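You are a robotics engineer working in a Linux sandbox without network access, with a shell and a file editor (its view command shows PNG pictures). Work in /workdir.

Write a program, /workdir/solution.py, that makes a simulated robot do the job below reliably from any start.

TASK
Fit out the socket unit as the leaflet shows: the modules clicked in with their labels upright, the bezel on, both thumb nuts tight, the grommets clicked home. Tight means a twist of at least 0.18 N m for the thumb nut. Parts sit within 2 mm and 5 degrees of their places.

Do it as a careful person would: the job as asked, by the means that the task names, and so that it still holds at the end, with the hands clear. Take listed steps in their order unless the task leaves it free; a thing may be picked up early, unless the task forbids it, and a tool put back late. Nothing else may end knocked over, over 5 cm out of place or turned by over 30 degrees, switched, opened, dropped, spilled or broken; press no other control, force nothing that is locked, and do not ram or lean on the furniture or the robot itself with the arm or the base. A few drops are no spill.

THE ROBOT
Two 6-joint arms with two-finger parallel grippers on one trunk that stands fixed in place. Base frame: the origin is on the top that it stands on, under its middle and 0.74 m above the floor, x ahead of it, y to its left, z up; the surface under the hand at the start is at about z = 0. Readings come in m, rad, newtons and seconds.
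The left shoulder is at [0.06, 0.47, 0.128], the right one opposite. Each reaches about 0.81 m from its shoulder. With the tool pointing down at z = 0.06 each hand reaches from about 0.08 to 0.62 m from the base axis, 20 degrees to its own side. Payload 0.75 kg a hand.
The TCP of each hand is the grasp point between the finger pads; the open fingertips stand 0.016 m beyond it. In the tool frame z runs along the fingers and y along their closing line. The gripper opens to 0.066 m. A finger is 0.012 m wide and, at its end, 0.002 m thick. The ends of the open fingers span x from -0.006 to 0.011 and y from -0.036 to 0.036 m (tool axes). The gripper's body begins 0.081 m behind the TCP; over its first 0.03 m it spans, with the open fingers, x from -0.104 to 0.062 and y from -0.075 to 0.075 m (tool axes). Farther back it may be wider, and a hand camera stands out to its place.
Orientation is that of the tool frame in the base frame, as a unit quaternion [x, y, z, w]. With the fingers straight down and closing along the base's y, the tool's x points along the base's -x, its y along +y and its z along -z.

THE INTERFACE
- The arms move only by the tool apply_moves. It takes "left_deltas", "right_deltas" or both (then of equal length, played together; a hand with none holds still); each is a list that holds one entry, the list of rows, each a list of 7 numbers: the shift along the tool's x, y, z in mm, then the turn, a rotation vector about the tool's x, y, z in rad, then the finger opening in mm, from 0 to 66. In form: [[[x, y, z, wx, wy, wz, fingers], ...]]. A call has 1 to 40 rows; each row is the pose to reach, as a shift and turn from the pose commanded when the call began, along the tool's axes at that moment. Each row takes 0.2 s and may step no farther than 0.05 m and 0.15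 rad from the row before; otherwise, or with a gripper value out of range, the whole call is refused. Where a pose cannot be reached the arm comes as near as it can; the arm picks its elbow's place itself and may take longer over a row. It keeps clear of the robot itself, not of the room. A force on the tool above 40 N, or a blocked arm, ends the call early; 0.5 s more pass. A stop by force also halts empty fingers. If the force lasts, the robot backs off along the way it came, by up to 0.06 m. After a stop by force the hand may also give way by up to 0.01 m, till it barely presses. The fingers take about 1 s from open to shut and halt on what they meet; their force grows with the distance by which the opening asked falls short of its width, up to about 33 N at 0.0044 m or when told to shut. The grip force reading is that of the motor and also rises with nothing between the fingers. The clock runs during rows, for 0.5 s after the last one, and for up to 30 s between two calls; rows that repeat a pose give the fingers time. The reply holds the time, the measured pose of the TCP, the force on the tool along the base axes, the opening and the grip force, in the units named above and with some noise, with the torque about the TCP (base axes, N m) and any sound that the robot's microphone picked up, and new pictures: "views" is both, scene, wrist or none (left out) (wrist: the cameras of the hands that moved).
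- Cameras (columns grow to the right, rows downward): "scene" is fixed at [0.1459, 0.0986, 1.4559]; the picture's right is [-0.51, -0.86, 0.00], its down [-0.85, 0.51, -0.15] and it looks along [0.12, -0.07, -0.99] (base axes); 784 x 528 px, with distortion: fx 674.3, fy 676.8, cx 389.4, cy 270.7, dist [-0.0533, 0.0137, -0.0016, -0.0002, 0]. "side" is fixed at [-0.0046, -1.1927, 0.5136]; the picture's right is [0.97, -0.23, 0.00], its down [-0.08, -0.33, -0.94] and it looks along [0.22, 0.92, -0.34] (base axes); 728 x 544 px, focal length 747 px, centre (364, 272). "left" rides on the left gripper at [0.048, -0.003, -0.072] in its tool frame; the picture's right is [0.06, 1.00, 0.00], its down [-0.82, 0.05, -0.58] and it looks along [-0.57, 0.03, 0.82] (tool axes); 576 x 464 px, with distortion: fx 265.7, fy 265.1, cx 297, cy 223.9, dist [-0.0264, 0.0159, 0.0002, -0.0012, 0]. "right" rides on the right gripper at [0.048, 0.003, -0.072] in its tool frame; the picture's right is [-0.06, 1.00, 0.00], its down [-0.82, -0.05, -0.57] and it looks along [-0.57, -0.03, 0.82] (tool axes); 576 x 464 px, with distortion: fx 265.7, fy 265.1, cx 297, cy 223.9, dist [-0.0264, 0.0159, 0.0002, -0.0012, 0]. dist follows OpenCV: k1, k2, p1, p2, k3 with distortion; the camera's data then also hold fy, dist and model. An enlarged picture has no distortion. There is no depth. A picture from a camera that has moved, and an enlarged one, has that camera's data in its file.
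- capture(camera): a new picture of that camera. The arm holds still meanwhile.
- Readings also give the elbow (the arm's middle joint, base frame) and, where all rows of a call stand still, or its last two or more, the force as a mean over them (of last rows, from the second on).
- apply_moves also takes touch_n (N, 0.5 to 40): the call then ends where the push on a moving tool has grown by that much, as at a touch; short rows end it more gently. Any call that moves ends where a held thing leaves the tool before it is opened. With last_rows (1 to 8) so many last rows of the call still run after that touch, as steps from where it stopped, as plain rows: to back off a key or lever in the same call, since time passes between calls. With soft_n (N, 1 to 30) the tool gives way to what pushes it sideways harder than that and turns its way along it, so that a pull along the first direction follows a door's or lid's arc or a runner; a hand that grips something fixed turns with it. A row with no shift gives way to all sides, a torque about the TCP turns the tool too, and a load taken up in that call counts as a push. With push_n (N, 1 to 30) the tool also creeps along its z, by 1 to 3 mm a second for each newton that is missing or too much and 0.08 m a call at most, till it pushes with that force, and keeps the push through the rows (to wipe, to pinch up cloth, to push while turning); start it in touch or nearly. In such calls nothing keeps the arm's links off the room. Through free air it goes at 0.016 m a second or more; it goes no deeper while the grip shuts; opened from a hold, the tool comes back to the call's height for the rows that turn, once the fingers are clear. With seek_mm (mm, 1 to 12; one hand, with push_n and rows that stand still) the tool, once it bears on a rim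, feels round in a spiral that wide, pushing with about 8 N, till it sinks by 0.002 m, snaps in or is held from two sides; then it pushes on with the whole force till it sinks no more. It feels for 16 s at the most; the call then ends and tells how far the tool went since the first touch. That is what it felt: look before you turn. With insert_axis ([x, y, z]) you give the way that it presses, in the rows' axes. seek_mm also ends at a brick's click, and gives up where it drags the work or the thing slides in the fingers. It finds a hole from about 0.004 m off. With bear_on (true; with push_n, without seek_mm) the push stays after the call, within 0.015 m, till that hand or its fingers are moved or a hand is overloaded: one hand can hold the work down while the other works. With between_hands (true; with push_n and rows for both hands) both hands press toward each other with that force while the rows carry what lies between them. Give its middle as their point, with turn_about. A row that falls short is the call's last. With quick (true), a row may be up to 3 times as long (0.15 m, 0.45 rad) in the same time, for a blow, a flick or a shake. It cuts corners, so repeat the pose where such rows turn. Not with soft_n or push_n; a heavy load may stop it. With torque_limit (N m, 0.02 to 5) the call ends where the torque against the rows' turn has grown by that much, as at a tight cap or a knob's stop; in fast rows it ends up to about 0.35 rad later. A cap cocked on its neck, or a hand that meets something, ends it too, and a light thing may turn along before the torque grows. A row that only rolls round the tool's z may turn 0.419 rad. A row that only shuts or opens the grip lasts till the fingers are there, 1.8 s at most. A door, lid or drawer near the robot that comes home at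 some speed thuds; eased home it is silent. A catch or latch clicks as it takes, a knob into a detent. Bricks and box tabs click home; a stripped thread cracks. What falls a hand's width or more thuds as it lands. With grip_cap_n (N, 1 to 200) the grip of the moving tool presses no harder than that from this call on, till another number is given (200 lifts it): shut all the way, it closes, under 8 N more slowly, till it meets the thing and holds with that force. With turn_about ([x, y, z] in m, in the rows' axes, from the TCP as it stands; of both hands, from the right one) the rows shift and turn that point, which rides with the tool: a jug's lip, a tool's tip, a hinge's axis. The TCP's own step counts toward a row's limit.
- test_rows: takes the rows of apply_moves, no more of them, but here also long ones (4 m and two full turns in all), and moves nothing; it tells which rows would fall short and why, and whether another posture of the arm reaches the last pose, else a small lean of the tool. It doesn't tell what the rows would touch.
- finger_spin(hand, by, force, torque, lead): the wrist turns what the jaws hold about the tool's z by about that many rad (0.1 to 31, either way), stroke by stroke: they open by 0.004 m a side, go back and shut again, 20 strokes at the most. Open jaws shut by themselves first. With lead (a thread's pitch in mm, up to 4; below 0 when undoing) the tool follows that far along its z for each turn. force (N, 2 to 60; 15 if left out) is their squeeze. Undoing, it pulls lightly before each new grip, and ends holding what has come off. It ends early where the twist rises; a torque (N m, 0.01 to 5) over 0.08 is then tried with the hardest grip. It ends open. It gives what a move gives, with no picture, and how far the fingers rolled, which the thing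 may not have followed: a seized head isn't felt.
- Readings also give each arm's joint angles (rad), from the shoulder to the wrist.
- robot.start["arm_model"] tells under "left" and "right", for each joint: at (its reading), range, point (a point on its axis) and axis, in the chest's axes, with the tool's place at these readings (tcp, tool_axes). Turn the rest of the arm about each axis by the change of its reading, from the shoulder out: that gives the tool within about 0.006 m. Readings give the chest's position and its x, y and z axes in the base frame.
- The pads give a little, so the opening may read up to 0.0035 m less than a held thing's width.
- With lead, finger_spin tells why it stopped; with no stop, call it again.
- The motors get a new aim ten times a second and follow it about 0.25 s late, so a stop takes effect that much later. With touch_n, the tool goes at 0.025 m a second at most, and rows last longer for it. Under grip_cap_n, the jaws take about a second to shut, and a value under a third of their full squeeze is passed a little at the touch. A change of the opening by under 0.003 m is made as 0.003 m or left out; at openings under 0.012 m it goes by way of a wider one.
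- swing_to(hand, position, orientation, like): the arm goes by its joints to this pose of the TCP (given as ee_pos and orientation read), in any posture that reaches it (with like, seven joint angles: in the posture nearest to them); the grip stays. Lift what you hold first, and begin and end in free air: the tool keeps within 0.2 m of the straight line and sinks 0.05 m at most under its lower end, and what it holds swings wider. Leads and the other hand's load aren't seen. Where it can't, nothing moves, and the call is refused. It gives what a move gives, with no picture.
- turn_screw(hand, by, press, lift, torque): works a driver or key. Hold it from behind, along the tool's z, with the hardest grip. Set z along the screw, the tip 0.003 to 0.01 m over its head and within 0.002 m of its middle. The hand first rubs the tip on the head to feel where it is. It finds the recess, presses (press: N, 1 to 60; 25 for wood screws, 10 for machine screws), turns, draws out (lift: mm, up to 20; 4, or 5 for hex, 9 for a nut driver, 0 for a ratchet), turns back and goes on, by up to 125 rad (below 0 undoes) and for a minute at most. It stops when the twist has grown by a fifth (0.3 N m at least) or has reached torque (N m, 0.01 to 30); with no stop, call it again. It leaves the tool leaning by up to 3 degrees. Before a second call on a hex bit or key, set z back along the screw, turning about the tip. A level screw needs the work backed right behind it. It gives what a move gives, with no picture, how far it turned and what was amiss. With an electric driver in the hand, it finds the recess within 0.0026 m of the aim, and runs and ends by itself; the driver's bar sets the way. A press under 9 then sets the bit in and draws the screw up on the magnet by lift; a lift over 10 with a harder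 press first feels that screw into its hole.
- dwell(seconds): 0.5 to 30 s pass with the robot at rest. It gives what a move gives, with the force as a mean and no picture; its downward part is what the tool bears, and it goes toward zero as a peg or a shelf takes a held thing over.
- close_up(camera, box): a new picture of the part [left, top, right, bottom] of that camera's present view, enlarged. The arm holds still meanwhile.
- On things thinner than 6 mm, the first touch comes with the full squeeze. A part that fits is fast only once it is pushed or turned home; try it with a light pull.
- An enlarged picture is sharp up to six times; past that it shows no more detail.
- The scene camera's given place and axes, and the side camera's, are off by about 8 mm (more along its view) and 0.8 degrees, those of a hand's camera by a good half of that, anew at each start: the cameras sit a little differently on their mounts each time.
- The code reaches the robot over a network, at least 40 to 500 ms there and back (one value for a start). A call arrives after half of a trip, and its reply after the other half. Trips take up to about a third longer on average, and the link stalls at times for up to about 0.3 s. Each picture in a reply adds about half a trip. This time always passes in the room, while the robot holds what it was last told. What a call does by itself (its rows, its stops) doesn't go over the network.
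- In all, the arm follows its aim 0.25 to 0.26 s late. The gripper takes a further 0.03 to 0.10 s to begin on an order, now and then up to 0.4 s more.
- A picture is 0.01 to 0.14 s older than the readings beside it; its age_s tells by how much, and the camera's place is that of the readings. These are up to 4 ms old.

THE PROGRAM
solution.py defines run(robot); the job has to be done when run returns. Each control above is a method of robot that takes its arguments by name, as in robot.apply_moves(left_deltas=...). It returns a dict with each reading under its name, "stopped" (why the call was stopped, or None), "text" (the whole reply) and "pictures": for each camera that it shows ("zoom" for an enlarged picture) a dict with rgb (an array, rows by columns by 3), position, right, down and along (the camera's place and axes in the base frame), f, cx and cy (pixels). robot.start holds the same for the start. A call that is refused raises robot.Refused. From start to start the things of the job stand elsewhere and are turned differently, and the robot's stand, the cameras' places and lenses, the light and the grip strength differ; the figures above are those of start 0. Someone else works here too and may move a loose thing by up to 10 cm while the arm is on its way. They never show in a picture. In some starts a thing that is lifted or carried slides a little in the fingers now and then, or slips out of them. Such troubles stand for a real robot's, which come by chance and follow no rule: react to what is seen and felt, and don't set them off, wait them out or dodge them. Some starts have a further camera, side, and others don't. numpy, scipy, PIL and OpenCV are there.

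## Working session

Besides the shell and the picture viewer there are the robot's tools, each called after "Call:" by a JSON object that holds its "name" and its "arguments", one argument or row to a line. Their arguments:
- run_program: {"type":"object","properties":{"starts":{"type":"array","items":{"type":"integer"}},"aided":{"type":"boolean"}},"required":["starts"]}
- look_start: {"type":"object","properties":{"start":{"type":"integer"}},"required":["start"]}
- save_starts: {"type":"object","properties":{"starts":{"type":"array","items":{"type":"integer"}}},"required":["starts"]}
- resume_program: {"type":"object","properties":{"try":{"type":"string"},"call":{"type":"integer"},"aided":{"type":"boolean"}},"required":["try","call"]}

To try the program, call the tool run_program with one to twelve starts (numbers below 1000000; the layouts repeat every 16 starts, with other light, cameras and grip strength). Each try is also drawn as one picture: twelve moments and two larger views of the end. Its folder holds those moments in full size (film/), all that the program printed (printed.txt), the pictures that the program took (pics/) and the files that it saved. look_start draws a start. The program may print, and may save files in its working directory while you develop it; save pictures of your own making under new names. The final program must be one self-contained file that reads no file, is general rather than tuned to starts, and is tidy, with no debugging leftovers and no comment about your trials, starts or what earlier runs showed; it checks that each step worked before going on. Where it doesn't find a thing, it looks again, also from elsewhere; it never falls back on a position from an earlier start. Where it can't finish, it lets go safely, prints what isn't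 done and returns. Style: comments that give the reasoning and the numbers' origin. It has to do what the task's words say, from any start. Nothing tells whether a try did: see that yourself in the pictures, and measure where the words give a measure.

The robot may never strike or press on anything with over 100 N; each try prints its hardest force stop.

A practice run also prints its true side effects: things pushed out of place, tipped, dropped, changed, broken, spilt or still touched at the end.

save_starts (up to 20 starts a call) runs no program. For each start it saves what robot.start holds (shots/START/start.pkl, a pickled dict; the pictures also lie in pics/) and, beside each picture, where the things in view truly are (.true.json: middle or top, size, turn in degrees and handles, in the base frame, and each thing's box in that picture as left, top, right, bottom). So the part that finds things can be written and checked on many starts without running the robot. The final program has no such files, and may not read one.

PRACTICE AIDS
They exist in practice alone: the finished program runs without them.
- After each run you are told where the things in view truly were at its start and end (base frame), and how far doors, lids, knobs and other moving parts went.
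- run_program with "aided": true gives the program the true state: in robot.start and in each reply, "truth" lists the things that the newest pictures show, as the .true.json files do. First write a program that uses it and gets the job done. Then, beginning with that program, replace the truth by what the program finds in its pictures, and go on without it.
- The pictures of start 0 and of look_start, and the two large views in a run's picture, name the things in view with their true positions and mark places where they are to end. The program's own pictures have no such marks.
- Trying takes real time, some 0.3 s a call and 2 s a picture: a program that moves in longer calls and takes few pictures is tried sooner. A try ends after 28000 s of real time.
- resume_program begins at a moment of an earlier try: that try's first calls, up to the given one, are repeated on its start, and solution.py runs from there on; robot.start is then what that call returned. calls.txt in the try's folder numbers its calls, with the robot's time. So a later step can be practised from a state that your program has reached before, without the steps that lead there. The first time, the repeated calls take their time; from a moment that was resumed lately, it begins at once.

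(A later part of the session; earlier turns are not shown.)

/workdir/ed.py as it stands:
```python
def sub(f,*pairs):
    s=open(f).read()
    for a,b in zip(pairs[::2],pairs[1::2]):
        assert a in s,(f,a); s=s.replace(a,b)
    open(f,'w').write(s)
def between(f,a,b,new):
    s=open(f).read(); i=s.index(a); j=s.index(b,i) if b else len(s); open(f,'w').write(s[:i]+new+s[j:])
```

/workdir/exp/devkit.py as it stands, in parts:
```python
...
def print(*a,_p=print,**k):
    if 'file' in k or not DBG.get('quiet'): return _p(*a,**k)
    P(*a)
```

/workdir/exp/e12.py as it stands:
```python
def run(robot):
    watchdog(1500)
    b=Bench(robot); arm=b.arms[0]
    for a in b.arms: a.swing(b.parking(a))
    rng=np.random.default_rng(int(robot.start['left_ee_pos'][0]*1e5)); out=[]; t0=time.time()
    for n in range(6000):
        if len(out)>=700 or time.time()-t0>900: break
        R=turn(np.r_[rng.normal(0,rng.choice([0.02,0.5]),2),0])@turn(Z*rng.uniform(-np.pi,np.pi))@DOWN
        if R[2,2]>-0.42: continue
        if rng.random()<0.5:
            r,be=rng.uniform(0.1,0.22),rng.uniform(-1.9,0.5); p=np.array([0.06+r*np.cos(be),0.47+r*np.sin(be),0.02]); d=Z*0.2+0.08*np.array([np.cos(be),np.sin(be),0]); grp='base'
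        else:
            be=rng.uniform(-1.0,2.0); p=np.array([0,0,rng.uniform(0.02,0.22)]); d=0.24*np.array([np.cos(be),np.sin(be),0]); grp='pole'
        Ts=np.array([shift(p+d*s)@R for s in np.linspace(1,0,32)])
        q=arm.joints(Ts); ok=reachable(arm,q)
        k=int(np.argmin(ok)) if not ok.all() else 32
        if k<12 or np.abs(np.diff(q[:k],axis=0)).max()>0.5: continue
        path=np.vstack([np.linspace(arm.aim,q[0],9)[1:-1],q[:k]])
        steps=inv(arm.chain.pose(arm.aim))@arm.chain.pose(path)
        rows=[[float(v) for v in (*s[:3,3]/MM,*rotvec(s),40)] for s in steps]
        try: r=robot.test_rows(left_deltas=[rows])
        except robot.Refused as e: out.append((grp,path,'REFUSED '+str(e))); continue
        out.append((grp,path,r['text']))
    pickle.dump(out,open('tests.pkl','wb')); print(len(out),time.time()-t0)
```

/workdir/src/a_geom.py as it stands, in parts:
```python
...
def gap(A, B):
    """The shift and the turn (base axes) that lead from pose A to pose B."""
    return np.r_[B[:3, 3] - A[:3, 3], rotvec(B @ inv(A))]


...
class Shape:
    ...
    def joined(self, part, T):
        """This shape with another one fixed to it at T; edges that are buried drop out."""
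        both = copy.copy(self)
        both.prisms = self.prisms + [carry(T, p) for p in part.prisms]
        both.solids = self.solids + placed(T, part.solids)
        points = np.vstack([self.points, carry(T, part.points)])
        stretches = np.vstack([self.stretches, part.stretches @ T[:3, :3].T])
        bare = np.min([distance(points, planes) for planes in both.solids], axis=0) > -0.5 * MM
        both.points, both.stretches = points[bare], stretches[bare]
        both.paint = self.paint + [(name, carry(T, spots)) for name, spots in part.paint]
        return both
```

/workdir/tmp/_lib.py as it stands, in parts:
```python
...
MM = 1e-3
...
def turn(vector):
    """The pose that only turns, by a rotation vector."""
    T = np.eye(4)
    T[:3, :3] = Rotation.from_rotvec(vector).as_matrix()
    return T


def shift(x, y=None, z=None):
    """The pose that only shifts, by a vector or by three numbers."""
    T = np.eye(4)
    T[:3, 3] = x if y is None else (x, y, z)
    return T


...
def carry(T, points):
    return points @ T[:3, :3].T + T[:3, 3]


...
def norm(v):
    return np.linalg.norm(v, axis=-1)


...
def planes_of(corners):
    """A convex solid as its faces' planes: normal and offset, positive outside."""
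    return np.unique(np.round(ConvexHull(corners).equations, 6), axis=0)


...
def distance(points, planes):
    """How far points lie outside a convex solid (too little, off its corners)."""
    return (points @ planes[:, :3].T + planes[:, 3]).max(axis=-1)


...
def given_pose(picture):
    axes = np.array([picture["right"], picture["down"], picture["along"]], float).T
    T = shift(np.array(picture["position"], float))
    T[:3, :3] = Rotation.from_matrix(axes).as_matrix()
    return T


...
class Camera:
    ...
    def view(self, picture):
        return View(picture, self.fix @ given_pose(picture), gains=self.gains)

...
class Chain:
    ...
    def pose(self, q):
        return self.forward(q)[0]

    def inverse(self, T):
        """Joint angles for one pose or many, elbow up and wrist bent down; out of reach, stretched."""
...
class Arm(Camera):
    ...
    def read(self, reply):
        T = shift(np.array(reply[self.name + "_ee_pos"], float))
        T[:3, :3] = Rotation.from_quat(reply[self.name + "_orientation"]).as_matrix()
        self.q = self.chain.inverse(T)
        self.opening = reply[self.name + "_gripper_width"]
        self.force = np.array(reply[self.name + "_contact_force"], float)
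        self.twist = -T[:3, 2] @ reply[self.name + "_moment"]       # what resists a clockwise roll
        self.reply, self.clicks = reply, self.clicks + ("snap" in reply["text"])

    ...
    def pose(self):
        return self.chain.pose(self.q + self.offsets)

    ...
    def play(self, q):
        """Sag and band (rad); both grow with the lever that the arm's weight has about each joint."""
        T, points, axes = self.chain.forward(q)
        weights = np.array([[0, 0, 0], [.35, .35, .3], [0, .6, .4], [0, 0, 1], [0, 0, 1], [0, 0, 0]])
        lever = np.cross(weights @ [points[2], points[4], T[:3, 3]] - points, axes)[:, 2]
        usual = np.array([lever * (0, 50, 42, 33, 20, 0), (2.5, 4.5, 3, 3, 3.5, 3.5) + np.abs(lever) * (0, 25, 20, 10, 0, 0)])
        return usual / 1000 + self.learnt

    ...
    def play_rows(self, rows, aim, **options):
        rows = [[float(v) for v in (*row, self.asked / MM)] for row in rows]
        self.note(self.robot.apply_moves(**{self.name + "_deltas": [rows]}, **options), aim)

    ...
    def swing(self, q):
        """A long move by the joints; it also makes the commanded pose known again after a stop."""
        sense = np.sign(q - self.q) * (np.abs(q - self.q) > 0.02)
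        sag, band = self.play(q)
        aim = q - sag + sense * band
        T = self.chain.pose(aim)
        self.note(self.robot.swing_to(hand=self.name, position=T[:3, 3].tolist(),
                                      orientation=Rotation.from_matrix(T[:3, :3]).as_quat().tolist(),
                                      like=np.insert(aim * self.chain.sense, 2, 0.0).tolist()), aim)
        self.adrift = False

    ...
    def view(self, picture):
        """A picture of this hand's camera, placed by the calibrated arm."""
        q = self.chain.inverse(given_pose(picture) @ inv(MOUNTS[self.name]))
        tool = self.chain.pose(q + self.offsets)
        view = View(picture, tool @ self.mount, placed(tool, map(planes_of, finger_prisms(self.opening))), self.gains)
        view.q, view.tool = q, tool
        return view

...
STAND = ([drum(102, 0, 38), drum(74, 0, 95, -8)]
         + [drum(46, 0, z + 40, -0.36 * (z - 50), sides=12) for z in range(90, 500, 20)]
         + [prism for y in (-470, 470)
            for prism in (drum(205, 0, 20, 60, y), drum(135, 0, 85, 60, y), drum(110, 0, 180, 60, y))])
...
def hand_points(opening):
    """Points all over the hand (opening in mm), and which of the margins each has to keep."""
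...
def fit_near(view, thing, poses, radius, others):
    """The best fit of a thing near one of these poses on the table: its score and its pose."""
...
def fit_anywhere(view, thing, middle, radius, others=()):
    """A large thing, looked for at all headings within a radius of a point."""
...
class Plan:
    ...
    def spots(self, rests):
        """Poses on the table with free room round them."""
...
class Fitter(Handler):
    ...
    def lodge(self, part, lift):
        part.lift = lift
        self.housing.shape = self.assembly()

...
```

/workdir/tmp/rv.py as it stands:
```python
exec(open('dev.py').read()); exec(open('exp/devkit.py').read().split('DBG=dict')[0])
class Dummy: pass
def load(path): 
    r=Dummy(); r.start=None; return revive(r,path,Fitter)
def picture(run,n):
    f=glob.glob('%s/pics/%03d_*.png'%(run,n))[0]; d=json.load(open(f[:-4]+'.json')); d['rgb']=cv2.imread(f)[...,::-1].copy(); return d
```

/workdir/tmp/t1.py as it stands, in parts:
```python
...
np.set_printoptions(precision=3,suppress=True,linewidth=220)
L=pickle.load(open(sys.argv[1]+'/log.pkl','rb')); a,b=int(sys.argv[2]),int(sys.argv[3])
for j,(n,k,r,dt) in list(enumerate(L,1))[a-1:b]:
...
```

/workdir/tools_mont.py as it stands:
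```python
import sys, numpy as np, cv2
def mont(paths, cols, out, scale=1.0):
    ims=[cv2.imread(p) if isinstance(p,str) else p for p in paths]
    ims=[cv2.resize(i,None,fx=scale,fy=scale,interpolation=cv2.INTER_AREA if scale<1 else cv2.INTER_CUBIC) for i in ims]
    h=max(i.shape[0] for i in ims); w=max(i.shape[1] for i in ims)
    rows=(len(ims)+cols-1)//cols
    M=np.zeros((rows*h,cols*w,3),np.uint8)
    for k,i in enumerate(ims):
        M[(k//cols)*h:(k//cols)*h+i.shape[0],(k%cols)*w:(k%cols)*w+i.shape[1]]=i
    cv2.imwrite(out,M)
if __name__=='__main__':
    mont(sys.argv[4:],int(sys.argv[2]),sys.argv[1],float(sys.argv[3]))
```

```bash
cd /workdir && cat > tmp/sc2.py <<'EOF'
exec(open('tmp/rv.py').read())
B=pickle.load(open('tmp/bound.pkl','rb'))
b=load('runs/029_start51/state_s.pkl'); arm=b.arms[0]
pts,ranks=hand_points(40); 
sol=[planes_of(p) for p in STAND]
def dist(q):
    T=arm.chain.pose(q); w=carry(T,pts)
    d=np.array([distance(w,s) for s in sol]); i,j=np.unravel_index(d.argmin(),d.shape); return d[i,j],i,pts[j],w[j]
for grp in('base','pole'):
    rows=[]
    for g,path,k,why in B:
        if g==grp and why and 'body' in why:
            q=(path[k-1]+path[k-2])/2; d,i,p,w=dist(q); rows.append((d*1000,i,*p*1000,*w*1000,*q))
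    rows=np.array(rows); print(grp,np.percentile(rows[:,0],[0,5,25,50,75,90,95,100]))
    rows=rows[np.argsort(-rows[:,0])]
    print(rows[::len(rows)//25])
    free=[dist(path[-1])[0]*1000 for g,path,k,why in B if g==grp and why is None]; print('free',np.percentile(free,[0,5,25,50]))
EOF
timeout 200 python tmp/sc2.py
```

```text
base [-38.62 -16.41   6.27  17.49  28.09  33.98  37.11  51.43]
[[  51.43   27.     16.18  -33.8   -11.     31.08  353.85  118.87   -2.14   -0.07    2.36    0.35    1.63    0.3 ]
 [  37.79   27.      6.5    23.     16.    104.42  374.43   86.33   -0.85   -0.13    2.4    -0.2     1.55   -0.75]
 [  35.53   28.    -28.    -76.    -80.    134.13  522.1   143.84    0.48   -0.46    2.6    -0.01    1.03    2.09]
 [  33.74   26.     12.95  -30.2    -2.      7.47  344.3    50.57   -1.87   -0.47    2.66    0.01    0.94    0.65]
 [  32.43   27.    -28.     76.    -88.75  155.23  501.25  117.4     0.31   -0.34    2.64    0.      0.82   -1.92]
 [  31.23   26.     28.    -47.    -44.    190.84  439.29   23.04   -0.56    0.07    2.6     0.65    1.2    -0.95]
 [  29.8    28.     28.     76.    -80.     82.57  387.57  138.81   -1.14   -0.46    2.63    0.02    1.02   -1.42]
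 [  27.66   28.     28.     76.   -115.    128.93  515.95  187.32    0.5    -0.54    2.6    -0.04    1.06   -1.07]
 [  26.03   26.      6.5   -20.     16.     96.33  347.34   46.03   -1.14   -0.6     2.68   -0.04    1.04    0.75]
 [  25.25   28.     18.67  -76.    -80.    115.42  411.38  163.17   -0.89   -0.55    2.59   -0.1     1.16    1.59]
 [  22.34   26.   -117.     -0.    -80.     87.21  592.33   37.64    1.1     0.15    2.51   -0.56    1.51   -1.25]
 [  20.36   28.     62.    -22.    -60.    135.9   469.23  135.01   -0.07   -0.63    2.65   -0.02    1.12    0.45]
 [  19.09   28.     28.     76.   -115.     59.37  395.36  154.51   -1.88   -0.35    2.7     0.58    1.1    -1.78]
 [  17.66   28.    -18.67   76.    -80.     54.28  397.47  166.83   -1.72   -0.62    2.6    -0.05    1.16   -1.66]
 [  16.37   26.     -6.5    23.     16.    174.15  434.97   35.66   -0.2     0.01    2.42   -0.01    1.32   -2.23]
 [  14.56   27.     62.    -22.   -110.    138.79  445.78   90.93   -0.85   -0.21    2.86    1.09    1.27   -1.4 ]
 [  12.39   28.   -107.4    24.    -80.    109.82  515.77  182.11   -0.2    -0.7     2.59   -0.01    1.27   -2.39]
 [  10.5    28.     28.    -76.    -88.75   79.08  407.    175.41   -1.48   -0.65    2.62    0.      1.16    1.38]
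 [   9.07   27.     62.    -22.    -85.    134.92  452.44   91.65   -0.61   -0.66    2.89    0.65    0.74   -0.49]
 [   8.07   28.     28.     76.    -80.     50.67  407.62  179.85   -1.57   -0.68    2.58    0.      1.23   -1.34]
 [   5.81   28.    -18.67  -76.    -80.    115.76  445.72  184.49   -0.21   -0.67    2.58    0.01    1.28    1.64]
 [   3.78   28.   -107.4    24.    -80.    113.49  445.53  171.19   -1.35   -0.67    2.63    0.      1.22   -2.48]
 [   0.85   28.     28.     76.   -115.     83.78  419.4   137.98   -2.65   -0.8     2.97    0.98    1.13   -1.94]
 [  -5.44   28.     28.     63.33  -97.5    70.82  421.43  167.09   -2.53   -0.74    2.82    0.75    1.39   -1.78]
 [  -8.66   28.    -28.     76.   -106.25   73.88  433.84  171.34    0.64   -1.18    2.82   -0.98    1.62   -0.91]
 [ -15.37   28.     62.    -22.   -110.     98.84  461.44  149.73   -0.09   -1.15    2.87   -0.64    1.24    1.57]
 [ -23.97   28.   -117.     24.    -80.     80.76  493.18  139.43    0.07   -0.53    2.69   -0.39    1.24   -2.19]]
free [-25.69   4.71  27.7   42.07]
pole [-22.69 -20.19  -9.92  -4.39   1.29   5.77   8.59  34.03]
[[  34.03    8.    -30.61   30.61 -230.    -16.12  -39.17  266.21   -1.68    0.83    0.85    1.01    1.42   -2.42]
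 [   9.52    0.     -6.5   -23.     16.     45.62   39.97   28.19   -1.26    0.27    2.19   -1.25    0.68    0.97]
 [   7.07    5.      0.    -23.     16.     -9.3    15.83  182.97   -1.36    0.46    1.29   -0.77    1.77   -0.72]
 [   5.41    1.     16.18  -33.8   -11.     24.63   27.16   98.12   -1.62    0.25    1.72    0.      1.17   -1.58]
 [   3.65    8.     23.7    42.2   -32.    -33.59   13.38  245.87   -1.67    0.34    1.16    0.01    1.62   -2.72]
 [   2.74    5.    -18.67  -76.    -80.    -12.88  -13.16  176.58   -1.56    0.46    1.35    0.      1.34    0.18]
 [   1.45    1.     -8.22  -24.92   11.2    25.9    18.64   90.75   -1.5     0.35    1.54   -0.2     1.24    0.31]
 [   0.28    6.     23.7   -42.2   -32.    -26.08  -15.81  203.96   -1.67    0.4     1.19    0.02    1.57   -1.02]
 [  -0.26    1.     28.     76.    -80.     28.29    5.84   71.75   -1.48    0.48    1.69   -0.51    0.34   -1.46]
 [  -0.79    7.     14.    -76.    -97.5   -49.58   22.77  226.25   -1.78    0.13    1.75    0.05    1.24   -1.51]
 [  -1.67    4.     23.7    42.2   -32.    -14.84   16.21  164.25   -1.62    0.34    1.43   -0.02    1.33   -2.61]
 [  -3.01    6.    -28.    -47.    -44.    -32.09   17.15  188.95   -1.65    0.32    1.42   -0.01    1.42    0.28]
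 [  -3.58    7.     62.    -11.    -60.    -33.27   10.33  217.74   -1.67    0.23    1.51   -0.      1.39   -2.15]
 [  -4.49    5.     62.    -11.    -60.    -21.61   -6.34  185.51   -1.61    0.43    1.3     0.01    1.41   -1.44]
 [  -5.23    6.      0.    -76.    -80.    -42.48   18.2   182.6    -1.96    0.18    1.88    0.73    1.15   -1.97]
 [  -5.95    7.    -88.2   -24.    -80.    -48.49  -17.14  219.51   -1.61    0.43    1.27   -0.01    1.44    1.17]
 [  -7.01    7.     62.     22.    -68.33  -41.35   13.56  219.83   -1.66    0.28    1.46    0.      1.41   -2.37]
 [  -8.25    3.    -28.     76.   -106.25  -13.55   12.81  135.12   -1.88    0.32    1.89    0.61    1.18    0.7 ]
 [  -8.92   13.    -28.    -76.   -115.    -93.34   14.51  310.68   -1.78    0.22    1.38    0.06    1.55   -0.4 ]
 [  -9.74   11.   -117.    -24.    -80.    -69.13    8.69  294.61   -1.62    0.15    1.43   -0.02    1.55    0.82]
 [ -10.74    5.     62.     22.    -68.33  -24.6     4.8   168.     -1.62    0.42    1.41    0.02    1.31   -1.95]
 [ -11.43    4.   -117.     24.    -80.    -26.95   11.49  139.67   -1.54    0.24    1.84    0.02    1.03    1.24]
 [ -13.51    2.   -117.     16.    -80.    -10.64    8.32  116.49   -1.5     0.27    1.9    -0.04    0.95    1.13]
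 [ -16.35    9.     62.    -22.    -60.    -61.98    6.13  242.98   -1.76    0.19    1.48    0.01    1.43   -2.31]
 [ -20.04   12.   -117.     16.   -155.    -83.65    1.16  271.05   -1.78    0.13    1.77    0.02    1.28    0.53]
 [ -21.77   13.   -105.    -24.   -142.5   -93.03    1.12  165.61   -2.05    0.37    1.75    0.41    1.49   -0.9 ]]
free [-14.84 -14.64  -3.45   2.68]
```

```bash
cd /workdir && cat > tmp/sc3.py <<'EOF'
exec(open('tmp/rv.py').read())
B=pickle.load(open('tmp/bound.pkl','rb'))
b=load('runs/029_start51/state_s.pkl'); arm=b.arms[0]
pts,ranks=hand_points(40); m=np.array([3,7,12])[ranks]
bound=[];free=[]
def rz(q):
    w=carry(arm.chain.pose(q),pts)*1000; return norm(w[:,:2]-(60,470))-m,w[:,2]-m
for g,path,k,why in B:
    if g!='base': continue
    if why and 'body' in why: bound.append(rz(path[k-1])+(path[k-1],)); free+=[rz(path[j]) for j in (k-2,k-4)]
    elif why is None: free.append(rz(path[-1]))
def hit(s,env): return any(((s[0]<r)&(s[1]<z)).any() for r,z in env)
for env in ([(102,20),(67,85),(55,180)],[(125,25),(90,85),(80,180)],[(125,40),(95,85),(80,180)],[(128,45),(92,120),(78,180)],[(130,45),(100,90),(85,160),(75,190)],[(115,25),(90,140),(75,180)],[(102,20),(92,140),(75,180)]):
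    print(env,np.mean([hit(s,env) for s in bound]),np.mean([hit(s,env) for s in free]))
env=[(115,25),(90,140),(75,180)]
for s in bound:
    if not hit(s,env): print(s[2],arm.chain.pose(s[2])[:3,3]*1000, s[0].min())
import glob
d=[]
for f in glob.glob('shots/*/pics/*scene.true.json')+glob.glob('shots/*/*scene.true.json'):
    t=json.load(open(f)); t=t if isinstance(t,list) else t.get('things',t)
    for x in t:
        if 'centre' in x: d.append((min(norm(np.array(x['centre'][:2])-(0.06,y)) for y in(.47,-.47)),x['name'],f.split('/')[1]))
print(sorted(d)[:14])
EOF
timeout 200 python tmp/sc3.py
```

```text
[(102, 20), (67, 85), (55, 180)] 0.41037735849056606 0.2229965156794425
[(125, 25), (90, 85), (80, 180)] 0.8349056603773585 0.5714285714285714
[(125, 40), (95, 85), (80, 180)] 0.8537735849056604 0.5975609756097561
[(128, 45), (92, 120), (78, 180)] 0.9245283018867925 0.6480836236933798
[(130, 45), (100, 90), (85, 160), (75, 190)] 0.9386792452830188 0.710801393728223
[(115, 25), (90, 140), (75, 180)] 0.9339622641509434 0.627177700348432
[(102, 20), (92, 140), (75, 180)] 0.9481132075471698 0.6515679442508711
[-0.86 -0.23  2.47  0.09  1.45 -0.28] [153.4  388.7   78.06] 87.20342435278366
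[-2.14 -0.07  2.37  0.35  1.62  0.3 ] [ 47.48 324.71  97.42] 110.90710204769735
[-0.04  0.03  2.49 -0.58  1.57  0.42] [162.34 356.51  84.52] 95.23086325000189
[-1.4  -0.17  2.41 -0.11  1.45 -2.01] [ 60.72 329.39  78.06] 101.99713238637979
[-0.77 -0.19  2.54  0.06  1.09  0.95] [180.91 367.94  32.9 ] 93.8363339508976
[-0.21 -0.12  2.45  0.33  1.43 -1.44] [204.17 503.44  71.61] 99.9025610783159
[-0.85 -0.14  2.47 -0.21  1.35  1.6 ] [119.75 341.91  58.71] 94.90655403759112
[-0.96 -0.25  2.46 -0.13  1.4  -1.41] [116.71 345.93  78.06] 90.34034351711524
[-1.29 -0.19  2.48  0.17  1.38  0.22] [126.89 356.11  65.16] 90.2736317910997
[-0.56  0.09  2.61  0.65  1.19 -0.97] [217.9  503.26  20.  ] 92.68311905369968
[-0.62 -0.35  2.67 -0.01  0.79  0.93] [205.65 362.93  26.45] 90.32532429158579
[-1.14 -0.11  2.51 -0.52  1.45 -0.48] [ 20.56 321.44  78.06] 87.10494953493827
[-0.85 -0.13  2.41 -0.2   1.54 -0.74] [115.19 349.22  84.52] 99.19411051156332
[-0.2   0.02  2.42 -0.01  1.31 -2.23] [201.4  438.88  32.9 ] 113.34473484995931
[(np.float64(0.13395894893585866), 'network module', '15'), (np.float64(0.15591343752223535), 'thumb nut', '14'), (np.float64(0.15787653403846946), 'laptop module', '9'), (np.float64(0.16032778923193566), 'charging module', '12'), (np.float64(0.1647938105633825), 'laptop module', '5'), (np.float64(0.16670932787339762), 'switch module', '3'), (np.float64(0.16831518053936786), 'switch module', '10'), (np.float64(0.1755733464965568), 'network module', '4'), (np.float64(0.177867928531256), 'charging module', '6'), (np.float64(0.18157092278225606), 'mains socket module', '13'), (np.float64(0.18317477992343814), 'mains socket module', '11'), (np.float64(0.18560711193270585), 'network module', '2'), (np.float64(0.18662529303392936), 'cable grommet', '7'), (np.float64(0.19382982226685344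), 'laptop module', '1')]
```

```bash
cd /workdir && cat > tmp/aim1.py <<'EOF'
exec(open('tmp/rv.py').read())
np.set_printoptions(precision=3,suppress=True)
b=load('runs/029_start51/state_s.pkl')
def replay(run,show=0.02,upto=10**6):
    L=pickle.load(open(run+'/log.pkl','rb')); cmd={}; allm=[]
    for j,(n,k,r,dt) in enumerate(L[:upto],1):
        if n=='swing_to':
            T=shift(np.array(k['position'])); T[:3,:3]=Rotation.from_quat(k['orientation']).as_matrix(); h=k['hand']; cmd[h]=T
        elif n=='apply_moves':
            h='left' if 'left_deltas' in k else 'right'; row=np.array(k[h+'_deltas'][0][-1])
            if cmd.get(h) is None: continue
            cmd[h]=cmd[h]@shift(row[:3]*MM)@turn(row[3:6])
            if r['stopped'] or 'seek_mm' in k: cmd[h]=None; continue
        else: continue
        arm=b.arms[h=='right']; arm.learnt*=0; arm.read(r); aim=arm.chain.inverse(cmd[h]); m=arm.q-aim-arm.play(arm.q)[0]
        if np.abs(m).max()>show: print(j,n[:5],h,m,arm.q,arm.force)
for run in sys.argv[1].split(','): print(run); replay('runs/'+run,float(sys.argv[2]),int(sys.argv[3]))
EOF
timeout 200 python tmp/aim1.py 029_start53 0.0 30; timeout 200 python tmp/aim1.py 029_start50,029_start48 0.025 10000 | head -60
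```

```text
029_start53
1 swing left [-0.005  0.008 -0.014 -0.     0.005 -0.002] [-0.127 -0.609  1.758 -0.     1.994 -0.123] [ 3.7 -1.2  6.4]
2 swing right [ 0.004  0.008 -0.012 -0.002 -0.004  0.006] [ 0.126 -0.609  1.76  -0.002  1.989  0.127] [3.7 0.5 4.4]
5 apply left [ 0.006 -0.011  0.008 -0.007 -0.001  0.008] [-0.632 -0.24   1.559  0.214  1.696 -1.048] [-5.9  4.3 -5.7]
6 apply left [ 0.005 -0.012  0.002 -0.012  0.004  0.01 ] [-1.141  0.132  1.355  0.427  1.407 -1.977] [-3.9  8.3 -5.8]
7 apply left [-0.    -0.016  0.004 -0.004  0.003  0.005] [-1.655  0.501  1.159  0.652  1.114 -2.913] [ 0.8 12.8 -1.7]
9 apply left [-0.002  0.014 -0.011  0.005 -0.002 -0.008] [-1.513  0.25   1.631  0.523  0.573 -2.435] [ -0.2 -12.6   0.1]
11 apply left [-0.003  0.012 -0.012  0.009 -0.003  0.   ] [-1.196  0.071  1.825 -0.784  0.633 -2.416] [  3.9 -10.8   0.8]
13 apply left [-0.003 -0.014  0.001  0.005 -0.    -0.008] [-1.055  0.445  1.242 -0.868  1.195 -2.139] [-6.8 10.4 -2.2]
14 apply left [-0.002 -0.016  0.005  0.004 -0.002 -0.   ] [-0.914  0.816  0.669 -0.952  1.752 -1.849] [-11.3  15.6  -3.9]
16 apply left [ 0.002 -0.013 -0.003  0.     0.002 -0.005] [-0.956  0.833  0.548 -0.757  1.579 -1.106] [-11.2  15.9  -4.7]
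18 apply left [ 0.001  0.009 -0.    -0.002 -0.002 -0.007] [-1.158  0.809  0.577 -0.558  1.601  0.318] [-1.2  1.7 -3.8]
20 apply left [ 0.002  0.024 -0.024 -0.006  0.01   0.001] [-1.59   0.63   0.726  0.154  1.638  0.381] [ -0.1 -21.6   6.6]
22 apply left [ 0.025 -0.032  0.004 -0.071  0.019 -0.067] [-1.715  0.769  0.649  0.645  1.514  0.871] [ 4.  17.3 -3.9]
24 apply left [ 0.022 -0.043  0.109 -0.061 -0.068 -0.064] [-1.449  0.542  0.982  0.109  1.293  1.422] [  2.6 -18.9   3.7]
25 apply left [ 0.031 -0.052  0.149 -0.084 -0.091 -0.001] [-1.165  0.345  1.255 -0.453  1.112  2.154] [  6.1 -13.5   3. ]
26 swing left [ 0.002 -0.005 -0.004 -0.004  0.    -0.002] [-1.17   0.344  1.258 -0.445  1.103  2.164] [ 0.4  2.1 -0.2]
27 apply left [-0.003  0.009 -0.008 -0.001 -0.008  0.006] [-0.824  0.019  1.438 -0.294  1.374  1.4  ] [ 6.7 -8.4  4. ]
28 apply left [-0.001  0.008 -0.011 -0.004 -0.007  0.003] [-0.472 -0.302  1.605 -0.167  1.662  0.625] [ 7.  -2.9  4.6]
29 apply left [-0.01   0.003 -0.011  0.001 -0.005 -0.006] [-0.131 -0.625  1.776 -0.031  1.949 -0.157] [ 5.3 -1.5  5.6]
029_start50
133 apply left [ 0.    -0.036 -0.023 -0.001 -0.005  0.002] [-1.421  0.416  1.493 -0.004  1.214  0.385] [-0.9  3.6 15.6]
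134 apply left [ 0.001 -0.042 -0.03  -0.002 -0.     0.003] [-1.42   0.417  1.493 -0.005  1.216  0.386] [ 0.   2.4 18.4]
135 apply left [ 0.001 -0.048 -0.034 -0.002 -0.     0.003] [-1.42   0.417  1.493 -0.005  1.215  0.386] [ 1.  -0.8 23.2]
136 apply left [ 0.    -0.054 -0.035 -0.002 -0.004  0.001] [-1.421  0.416  1.496 -0.004  1.211  0.385] [ 0.3  1.6 26.4]
137 apply left [-0.    -0.058 -0.04  -0.002 -0.004  0.001] [-1.421  0.418  1.496 -0.004  1.21   0.385] [-0.8  2.7 27.7]
138 apply left [-0.    -0.048 -0.038 -0.003 -0.016  0.006] [-1.422  0.434  1.502 -0.004  1.197  0.389] [ 1.6 -8.3 23.1]
173 apply left [ 0.003 -0.03  -0.022 -0.003 -0.007 -0.   ] [-1.379  0.296  1.681 -0.004  1.162  0.416] [-0.3  0.9 13.1]
174 apply left [ 0.003 -0.037 -0.027 -0.003 -0.003 -0.002] [-1.379  0.297  1.683 -0.004  1.16   0.415] [-0.4  1.8 18.1]
175 apply left [ 0.002 -0.045 -0.028 -0.001 -0.006 -0.003] [-1.38   0.296  1.687 -0.002  1.154  0.413] [ 1.5 -6.7 25. ]
176 apply left [ 0.    -0.034 -0.029  0.001 -0.015  0.003] [-1.382  0.312  1.691 -0.     1.143  0.42 ] [ 1.7 -9.7 16.2]
177 apply left [-0.    -0.05  -0.039  0.002 -0.003  0.004] [-1.382  0.311  1.697  0.001  1.131  0.421] [ 0.9 -7.3 30. ]
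178 apply left [-0.    -0.058 -0.043  0.003 -0.001  0.004] [-1.383  0.31   1.699  0.002  1.129  0.42 ] [ 0.7 -8.8 37.5]
216 apply left [ 0.001 -0.031 -0.022 -0.001 -0.006 -0.003] [-1.337  0.164  1.879  0.012  1.08  -1.12 ] [ 0.5  1.6 14.7]
217 apply left [ 0.    -0.03  -0.022  0.    -0.013 -0.004] [-1.338  0.172  1.884  0.013  1.068 -1.121] [ 0.6 -5.7 14.6]
218 apply left [ 0.002 -0.03  -0.032 -0.001 -0.005  0.002] [-1.335  0.183  1.886  0.011  1.063 -1.116] [ 2.1 -7.2 18.5]
219 apply left [ 0.003 -0.044 -0.038 -0.001  0.003  0.004] [-1.335  0.181  1.89   0.011  1.056 -1.114] [ 1.  -2.4 31.6]
281 apply right [ 0.    -0.033 -0.025 -0.003 -0.01  -0.002] [ 1.283  0.444  1.427  0.118  1.295 -0.085] [ 0.3  0.9 14.5]
282 apply right [ 0.    -0.04  -0.032 -0.003 -0.006 -0.002] [ 1.283  0.445  1.427  0.118  1.294 -0.086] [ 2.2  7.4 19.9]
283 apply right [-0.001 -0.033 -0.037 -0.001 -0.008 -0.003] [ 1.282  0.458  1.427  0.12   1.29  -0.086] [ 2.4 10.2 16.7]
284 apply right [-0.002 -0.044 -0.041  0.001 -0.008 -0.005] [ 1.281  0.459  1.438  0.122  1.273 -0.088] [ 0.3  2.8 20.6]
285 apply right [-0.002 -0.053 -0.051  0.001  0.002 -0.005] [ 1.281  0.46   1.437  0.122  1.273 -0.088] [ 0.   4.7 31.3]
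349 apply right [-0.006 -0.027 -0.011  0.005  0.002 -0.009] [ 1.28   0.497  1.305  0.123  1.341 -0.086] [-2.  -8.9  9.5]
362 apply right [-0.001 -0.039 -0.019  0.003 -0.004 -0.002] [ 1.28   0.524  1.295  0.127  1.352 -0.091] [-1.1 -2.9 14.3]
363 apply right [-0.001 -0.033 -0.027  0.003 -0.005 -0.   ] [ 1.28   0.537  1.294  0.128  1.347 -0.089] [ 1.5  7.1 16.5]
364 apply right [-0.001 -0.044 -0.032  0.003 -0.003 -0.002] [ 1.28   0.538  1.304  0.128  1.332 -0.091] [ 2.   5.7 21.9]
365 apply right [-0.    -0.054 -0.04   0.002  0.004 -0.001] [ 1.28   0.537  1.306  0.126  1.329 -0.09 ] [ 3.1  8.  32.6]
424 apply left [ 0.    -0.031 -0.023 -0.003 -0.007  0.001] [-1.303  0.387  1.54   0.011  1.201  0.492] [-1.  -0.8 12.6]
425 apply left [ 0.    -0.036 -0.026 -0.002 -0.008  0.001] [-1.303  0.391  1.545  0.011  1.192  0.492] [ 3.1 -9.2 16.7]
426 apply left [ 0.002 -0.033 -0.029 -0.005 -0.011  0.003] [-1.302  0.402  1.551  0.008  1.181  0.494] [  2.7 -10.4  16. ]
427 apply left [ 0.    -0.048 -0.039 -0.002 -0.001  0.004] [-1.303  0.401  1.556  0.011  1.172  0.495] [  2.8 -10.8  30.8]
513 apply left [ 0.    -0.028 -0.023 -0.004 -0.007 -0.001] [-1.273  0.324  1.637  0.005  1.163  0.524] [ 1.4 -5.9 14.9]
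514 apply left [-0.    -0.037 -0.029 -0.003 -0.005 -0.002] [-1.274  0.325  1.641  0.006  1.157  0.523] [ 2.3 -7.1 19.6]
515 apply left [ 0.    -0.039 -0.029 -0.003 -0.012  0.001] [-1.274  0.329  1.646  0.006  1.146  0.526] [ 2.  -5.  16.9]
516 apply left [ 0.001 -0.038 -0.034 -0.003 -0.009  0.004] [-1.273  0.34   1.651  0.006  1.138  0.529] [ 3.  -8.9 18.7]
517 apply left [-0.    -0.051 -0.044 -0.002  0.001  0.003] [-1.274  0.339  1.653  0.007  1.133  0.528] [ 2.1 -7.2 31.5]
582 apply left [-0.001 -0.027 -0.022  0.002 -0.005 -0.001] [-1.251  0.271  1.721  0.02   1.142  0.539] [ 1.8 -2.4 13.8]
583 apply left [ 0.001 -0.029 -0.027 -0.001 -0.004  0.003] [-1.249  0.279  1.724  0.016  1.134  0.543] [ 1.8 -7.1 15.6]
584 apply left [ 0.002 -0.03  -0.03  -0.002 -0.006  0.003] [-1.249  0.288  1.731  0.016  1.119  0.543] [ 4.  -8.7 17.7]
585 apply left [ 0.001 -0.046 -0.036 -0.001 -0.001  0.002] [-1.25   0.284  1.738  0.017  1.108  0.542] [ 3.4 -8.7 31.7]
594 apply left [ 0.    -0.033 -0.023  0.001 -0.005  0.001] [-1.241  0.28   1.744  0.     1.099  0.562] [ 0.2 -0.6 15.6]
654 apply left [ 0.001 -0.027 -0.024 -0.002 -0.003  0.001] [-1.214  0.214  1.805  0.008  1.113  0.585] [-0.2  0.8 15.2]
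655 apply left [ 0.002 -0.026 -0.028 -0.001 -0.004  0.003] [-1.213  0.223  1.809  0.008  1.106  0.588] [ 2.5 -8.2 16.6]
656 apply left [ 0.    -0.028 -0.031  0.    -0.004  0.001] [-1.214  0.232  1.816  0.01   1.093  0.586] [ 2.8 -9.8 16.9]
657 apply left [-0.    -0.042 -0.038  0.     0.003  0.001] [-1.215  0.229  1.821  0.01   1.084  0.585] [ 2.  -5.3 33.1]
667 apply left [-0.001 -0.031 -0.025 -0.001  0.001 -0.001] [-1.215  0.22   1.834  0.006  1.066  0.585] [ 0.7 -4.7 21.3]
677 apply left [-0.002 -0.031 -0.026  0.    -0.004  0.   ] [-1.209  0.22   1.833 -0.001  1.065  0.593] [-0.4 -0.9 19.5]
686 apply left [-0.001 -0.031 -0.023 -0.005 -0.001  0.001] [-1.207  0.218  1.834 -0.01   1.069  0.596] [ 0.7 -4.2 20.7]
695 apply left [-0.002 -0.03  -0.025  0.001 -0.002 -0.003] [-1.209  0.224  1.827 -0.002  1.075  0.593] [ 2.2 -5.1 18.9]
704 apply left [-0.001 -0.03  -0.027 -0.002 -0.001 -0.004] [-1.207  0.217  1.837 -0.003  1.063  0.594] [ 2.1 -6.2 19.3]
713 apply left [-0.002 -0.032 -0.025 -0.001  0.    -0.001] [-1.211  0.222  1.831  0.002  1.071  0.593] [ 0.4 -2.3 19.4]
722 apply left [-0.003 -0.031 -0.022 -0.002 -0.005  0.001] [-1.21   0.216  1.84  -0.003  1.06   0.595] [ 2.2 -5.8 20.4]
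029_start48
119 apply right [ 0.    -0.029 -0.023 -0.001 -0.005  0.001] [ 1.186  0.265  1.73  -0.048  1.119  0.325] [ 0.9  2.3 16.4]
120 apply right [-0.001 -0.036 -0.03  -0.001  0.    -0.   ] [ 1.185  0.266  1.73  -0.048  1.117  0.325] [ 1.9  3.4 21.9]
121 apply right [-0.    -0.041 -0.034 -0.001  0.001  0.   ] [ 1.186  0.267  1.731 -0.048  1.116  0.325] [ 1.7  5.3 24.5]
122 apply right [-0.001 -0.034 -0.031 -0.    -0.014  0.003] [ 1.185  0.28   1.739 -0.047  1.099  0.328] [ 4.5 11.2 17. ]
123 apply right [-0.001 -0.046 -0.041 -0.    -0.001  0.003] [ 1.184  0.282  1.744 -0.047  1.089  0.327] [ 3.4 10.  32.1]
172 apply right [ 0.    -0.031 -0.021 -0.    -0.005 -0.002] [ 1.288  0.308  1.664 -0.047  1.135 -0.094] [ 2.   4.3 17.6]
173 apply right [ 0.001 -0.038 -0.027 -0.    -0.002 -0.003] [ 1.288  0.309  1.666 -0.047  1.132 -0.095] [ 2.   6.2 23. ]Exception ignored on flushing sys.stdout:
BrokenPipeError: [Errno 32] Broken pipe
```

```bash
cd /workdir && grep -n "measure_housing\|undisturbed housing\|==" runs/029_start50/out.txt | cut -c1-120 | tail -42; ls runs/029_start50/*.pkl; ls runs/029_start50/pics | tail -12; ls runs/028_start16 | head -60 | tr '\n' ' '
```

```text
154:    79 measure_housing housing 0.82 [-0.09 -0.19  0.25  0.09  0.29  0.01]
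159:== charging module True call 288 t=590 wall=275 cpu=56
180:    93 measure_housing housing 0.78 [-0.31  0.06 -0.78  0.07  0.03  0.22]
191:    99 measure_housing housing 0.77 [-0.4  -0.79  0.04 -0.47 -0.16  0.01]
201:    103 measure_housing housing 0.77 [ 0.06 -0.17  0.33  0.34  0.27 -0.07]
206:== laptop module True call 368 t=724 wall=339 cpu=69
224:    117 measure_housing housing 0.85 [-0.25  1.66  0.35 -0.37 -0.6   0.26]
235:    123 measure_housing housing 0.75 [-0.07 -0.45  0.11  0.31 -0.21 -0.13]
245:    127 measure_housing housing 0.76 [-0.17 -0.08 -0.14 -0.08  0.23  0.24]
250:== video module True call 430 t=843 wall=394 cpu=78
271:    141 measure_housing housing 0.42 [-0.11 -1.63 -0.94  0.32  0.35 -0.02]
275:    143 measure_housing housing 0.74 [-0.61 -1.87 -0.89 -0.21  0.31  0.07]
288:    151 measure_housing housing 0.70 [ 0.05  1.15  0.89 -0.46 -0.55 -0.2 ]
299:    155 measure_housing housing 0.70 [ 0.23  0.59  0.88  0.36 -0.04  0.14]
304:== blue network module True call 520 t=1052 wall=504 cpu=109
319:    166 measure_housing housing 0.71 [ 0.03 -0.06 -0.34 -0.1  -0.16  0.08]
330:    172 measure_housing housing 0.64 [-0.21 -0.2   0.31  0.1  -0.03 -0.31]
340:    176 measure_housing housing 0.64 [-0.07 -0.17 -0.16 -0.37  0.76 -0.03]
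345:    180 measure_housing housing 0.66 [ 0.01  0.2  -0.33 -0.28  0.01 -0.03]
352:    184 measure_housing housing 0.64 [ 0.23 -0.21  0.28  0.25 -0.2   0.08]
357:== yellow network module True call 597 t=1207 wall=580 cpu=120
358:    188 undisturbed housing 0.56 [-0.9  -0.37  0.45  0.03 -0.51 -0.02]
365:    192 undisturbed housing 0.58 [-1.13 -0.47  1.3   0.02 -0.51  0.02]
368:    194 undisturbed housing 0.58 [-1.16 -0.44  1.34  0.01 -0.5   0.03]
375:    198 measure_housing housing 0.70 [ 0.23 -0.09 -0.58 -0.07 -0.4   0.02]
386:    204 measure_housing housing 0.56 [-0.27  0.04  0.55  0.3   0.25  0.01]
396:    208 measure_housing housing 0.57 [ 0.15  0.16 -0.03 -0.29  0.37 -0.03]
401:    212 measure_housing housing 0.56 [-0.19 -0.86 -1.36 -0.51 -0.53 -0.04]
408:    216 measure_housing housing 0.54 [0.42 0.89 1.27 0.59 0.63 0.01]
413:    220 measure_housing housing 0.56 [ 0.02  0.09 -0.43 -0.48 -0.18  0.16]
420:    224 measure_housing housing 0.54 [-0.24 -0.02  0.36  0.4  -0.05 -0.12]
425:    228 measure_housing housing 0.56 [ 0.31  0.1  -0.17 -0.4   0.11  0.08]
432:    232 measure_housing housing 0.55 [-0.42 -0.26  0.16  0.43 -0.11 -0.04]
437:    236 measure_housing housing 0.57 [ 0.16 -0.19 -0.46 -0.26  0.14 -0.1 ]
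444:    240 measure_housing housing 0.56 [-0.17  0.5   0.38  0.33  0.03  0.06]
449:    244 measure_housing housing 0.56 [ 0.36  0.14  0.05 -0.8  -0.15  0.01]
456:    248 measure_housing housing 0.54 [-0.25 -0.29 -0.04  0.72  0.11  0.  ]
461:    252 measure_housing housing 0.56 [-0.06 -0.63 -1.03 -0.32 -0.27 -0.06]
468:    256 measure_housing housing 0.54 [0.07 0.53 1.39 0.3  0.28 0.04]
473:    260 measure_housing housing 0.56 [ 0.17  0.31 -0.59 -0.49 -0.19  0.12]
480:    264 measure_housing housing 0.54 [-0.36 -0.21  0.24  0.6   0.24 -0.09]
485:== audio module False call 725 t=1437 wall=708 cpu=152
runs/029_start50/log.pkl
runs/029_start50/state0.pkl
runs/029_start50/state1.pkl
runs/029_start50/state2.pkl
runs/029_start50/state3.pkl
runs/029_start50/state4.pkl
runs/029_start50/state5.pkl
runs/029_start50/state6.pkl
runs/029_start50/state7.pkl
runs/029_start50/state8.pkl
runs/029_start50/state_s.pkl
761_left.json
761_left.png
762_zoom.json
762_zoom.png
764_left.json
764_left.png
765_zoom.json
765_zoom.png
770_left.json
770_left.png
771_zoom.json
771_zoom.png
calls.txt dbg001.jpg dbg002.jpg dbg003.jpg dbg004.jpg dbg005.jpg dbg006.jpg dbg007.jpg dbg008.jpg dbg009.jpg dbg010.jpg dbg011.jpg dbg012.jpg dbg013.jpg dbg014.jpg dbg015.jpg dbg016.jpg dbg017.jpg dbg018.jpg dbg019.jpg dbg020.jpg dbg021.jpg dbg022.jpg dbg023.jpg dbg024.jpg dbg025.jpg dbg026.jpg dbg027.jpg dbg028.jpg dbg029.jpg dbg030.jpg dbg031.jpg dbg032.jpg dbg033.jpg dbg034.jpg dbg035.jpg dbg036.jpg dbg037.jpg dbg038.jpg dbg039.jpg dbg040.jpg dbg041.jpg dbg042.jpg dbg043.jpg dbg044.jpg dbg045.jpg dbg046.jpg dbg047.jpg dbg048.jpg dbg049.jpg dbg050.jpg dbg051.jpg dbg052.jpg dbg053.jpg dbg054.jpg dbg055.jpg dbg056.jpg dbg057.jpg dbg058.jpg dbg059.jpg 
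```

```bash
cd /workdir && python tools_mont.py tmp/m.png 4 1 runs/029_start50/dbg141.jpg runs/029_start50/dbg143.jpg runs/029_start50/dbg188.jpg runs/029_start50/dbg204.jpg runs/029_start50/dbg205.jpg runs/029_start50/dbg206.jpg runs/029_start50/dbg207.jpg runs/029_start50/dbg216.jpg; sed -n 262,276p runs/029_start50/out.txt | cut -c1-200;  sed -n 384,400p runs/029_start50/out.txt | cut -c1-200; cat runs/029_start50/printed.txt | head
```

```text
   set down [-0.05  0.4  -1.4   5.33 -3.87  1.11] [1.7 0.8 6.1]
    137 measure blue network module 0.74 [ 2.27  0.68 -1.73  0.23  0.14 -0.17]
   face blue network module 5.1757 4.0359
    138 measure blue network module 0.72 [ 0.09 -0.03  0.11  0.04  0.03  0.01]
   face blue network module 4.0856 5.2259
   grip 0.0438 0.0448
    139 inspect 0.81 [ 0.97 -0.12 -3.42  0.05  2.19  0.16]
blue network module right 0 0 0 None
    140 inspect 0.68 [-0.13  0.11  0.25 -1.25 -0.35 -0.23]
    141 measure_housing housing 0.42 [-0.11 -1.63 -0.94  0.32  0.35 -0.02]
Trying anew: the housing isn't where it was.
blue network module right 0 0 0 None
    142 inspect 0.66 [-0.12  0.46 -2.49 -2.14  0.21 -0.26]
    143 measure_housing housing 0.74 [-0.61 -1.87 -0.89 -0.21  0.31  0.07]
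    144 inspect 0.73 [ 0.38 -0.1   0.08  0.46  0.89  0.42]
    203 inspect 0.67 [ 0.07  0.04 -0.18  0.19 -0.27  0.12]
   in 13.0672
    204 measure_housing housing 0.56 [-0.27  0.04  0.55  0.3   0.25  0.01]
    205 proud 0.60 [-0.18  1.13 13.63 -2.81  0.54 -0.31]
    206 proud 0.59 [-0.17  1.18  8.7  -3.1   0.53 -0.24]
    207 proud 0.85 [-0.11  0.25  1.06  0.65 -0.68 -0.07]
   proud [ 0.6  13.63  0.59 13.7   0.85 12.06]
   lower 0.0091 [ 0.42 -0.38 11.83 -3.94 -5.01 -1.97] [ 1.6 -0.9  8. ]
   press left 13 [ 0.52  0.21  9.84  0.72 -1.22 -1.98] [-0.2  0.8 15.2] stops so far: 1, the hardest at 40 N
   press left 16 [ 0.83  0.38  5.74  5.08 -0.26 -4.74] [ 2.5 -8.2 16.6] stops so far: 1, the hardest at 40 N
   press left 19 [ 0.55  0.45  0.34  7.92 -0.62 -4.67] [ 2.8 -9.8 16.9] heard: snap stops so far: 1, the hardest at 40 N
   press left 22 [ 0.46  0.15 -0.08  2.   -2.84 -4.66] [ 2.  -5.3 33.1] stops so far: 1, the hardest at 40 N
    208 measure_housing housing 0.57 [ 0.15  0.16 -0.03 -0.29  0.37 -0.03]
    209 proud 0.78 [-0.36  0.92  4.95  0.59  0.27 -0.18]
    210 proud 0.79 [-0.36  0.93  0.    0.59  0.28 -0.2 ]
    211 proud 0.79 [-0.36  0.95 -5.93  0.6   0.33 -0.23]
   proud [0.78 4.95 0.79 5.   0.79 5.07]
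Trying anew: the left arm was stopped: stopped in row 6 (left hand): the held thing left the tool; the commanded pose is now the measured one.
Trying anew: the housing isn't where it was.
Not done: audio module, bezel, first thumb nut, second thumb nut, first grommet, second grommet.
```

View /workdir/tmp/m.png

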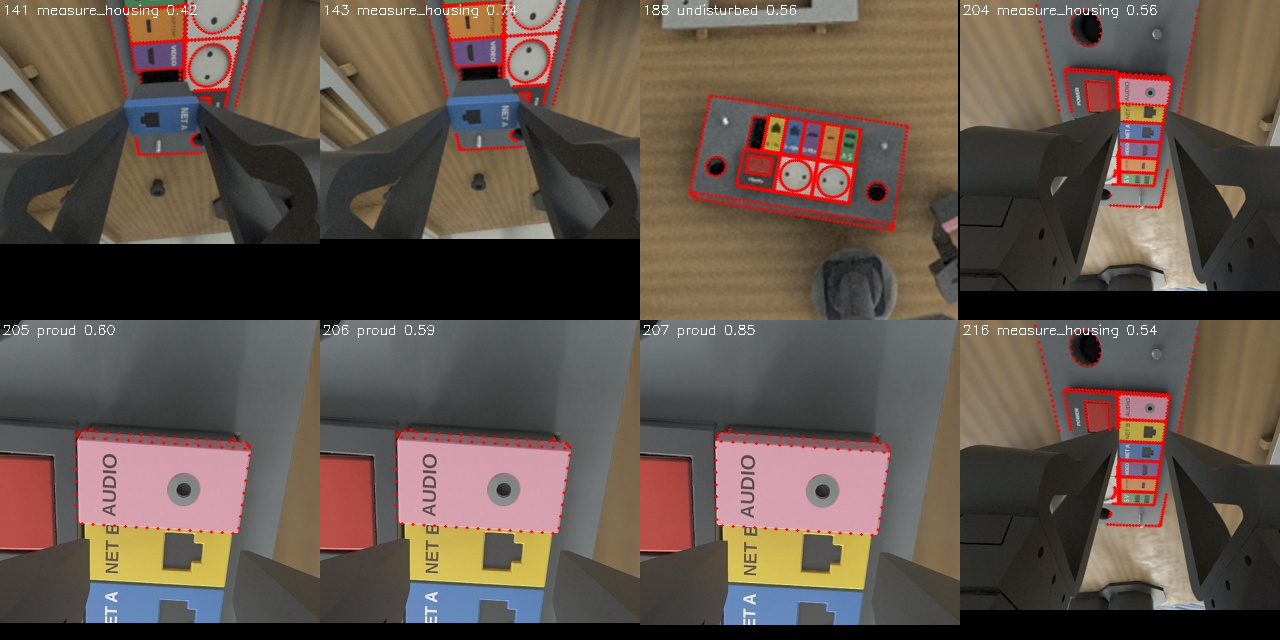

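```bash
cd /workdir && cat > tmp/e.py <<'EOF'
exec(open('ed.py').read())
sub('src/a_geom.py','''"""This shape with another one fixed to it at T; edges that are buried drop out."""''','''"""This shape with another one fixed to it at T; buried edges and the colours of its sides drop out."""''',
'''both.paint = self.paint + [(name, carry(T, spots)) for name, spots in part.paint]''','''both.paint = self.paint + [(name, carry(T, spots[spots[:, 2] > -0.5 * MM])) for name, spots in part.paint]''')
EOF
python tmp/e.py; cat > tmp/as1.py <<'EOF'
exec(open('tmp/rv.py').read())
run='runs/029_start50'
b=load(run+'/state8.pkl'); b.lodge(b.parts[8],0.)
import re
calls=open(run+'/calls.txt').read().split('\n')
for f in sorted(glob.glob(run+'/pics/*.png'))[-14:]:
    n=int(f.split('/')[-1].split('_')[0]); pic=picture(run,n); cam=f.split('_')[-1][:-4]
    if cam=='zoom': continue
    c=b.scene if cam=='scene' else b.arms[cam=='right']
    if cam!='scene': c.opening=0.028
    v=c.view(pic); s,T=fit_near(v,b.housing,[b.housing.pose],0.012,()); print(n,cam,s)
b=load(run+'/state7.pkl')
for f in sorted(glob.glob(run+'/pics/*scene.png'))[-4:]:
    n=int(f.split('/')[-1].split('_')[0]); pic=picture(run,n); v=b.scene.view(pic); s,T=fit_near(v,b.housing,[b.housing.pose],0.012,()); t=time.time(); s2,T2=fit_anywhere(v,b.housing,(0.28,0),0.38); print(n,s,s2,gap(T,T2)*1000,time.time()-t)
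EOF
timeout 300 python tmp/as1.py
```

```text
743 left 0.5635131149254088
746 left 0.5675550481759177
752 left 0.5504760774890564
755 left 0.5579487668612868
761 left 0.5577774809733768
764 left 0.5572680902336313
770 left 0.5499678329950808
593 0.510081291695975 0.5100943820648478 [-0.01 -0.    0.05 -0.05  0.03 -0.04] 10.828861474990845
648 0.6972182651456696 0.6973874633867728 [-0.    0.    0.   -0.01 -0.02  0.02] 8.88200569152832
669 0.7163198125565631 0.7166710006706062 [-0.01 -0.    0.04  0.06  0.12 -0.13] 11.169349908828735
673 0.7193823704341615 0.7197657080671466 [-0.    0.    0.02  0.03  0.04 -0.07] 10.02193021774292
```

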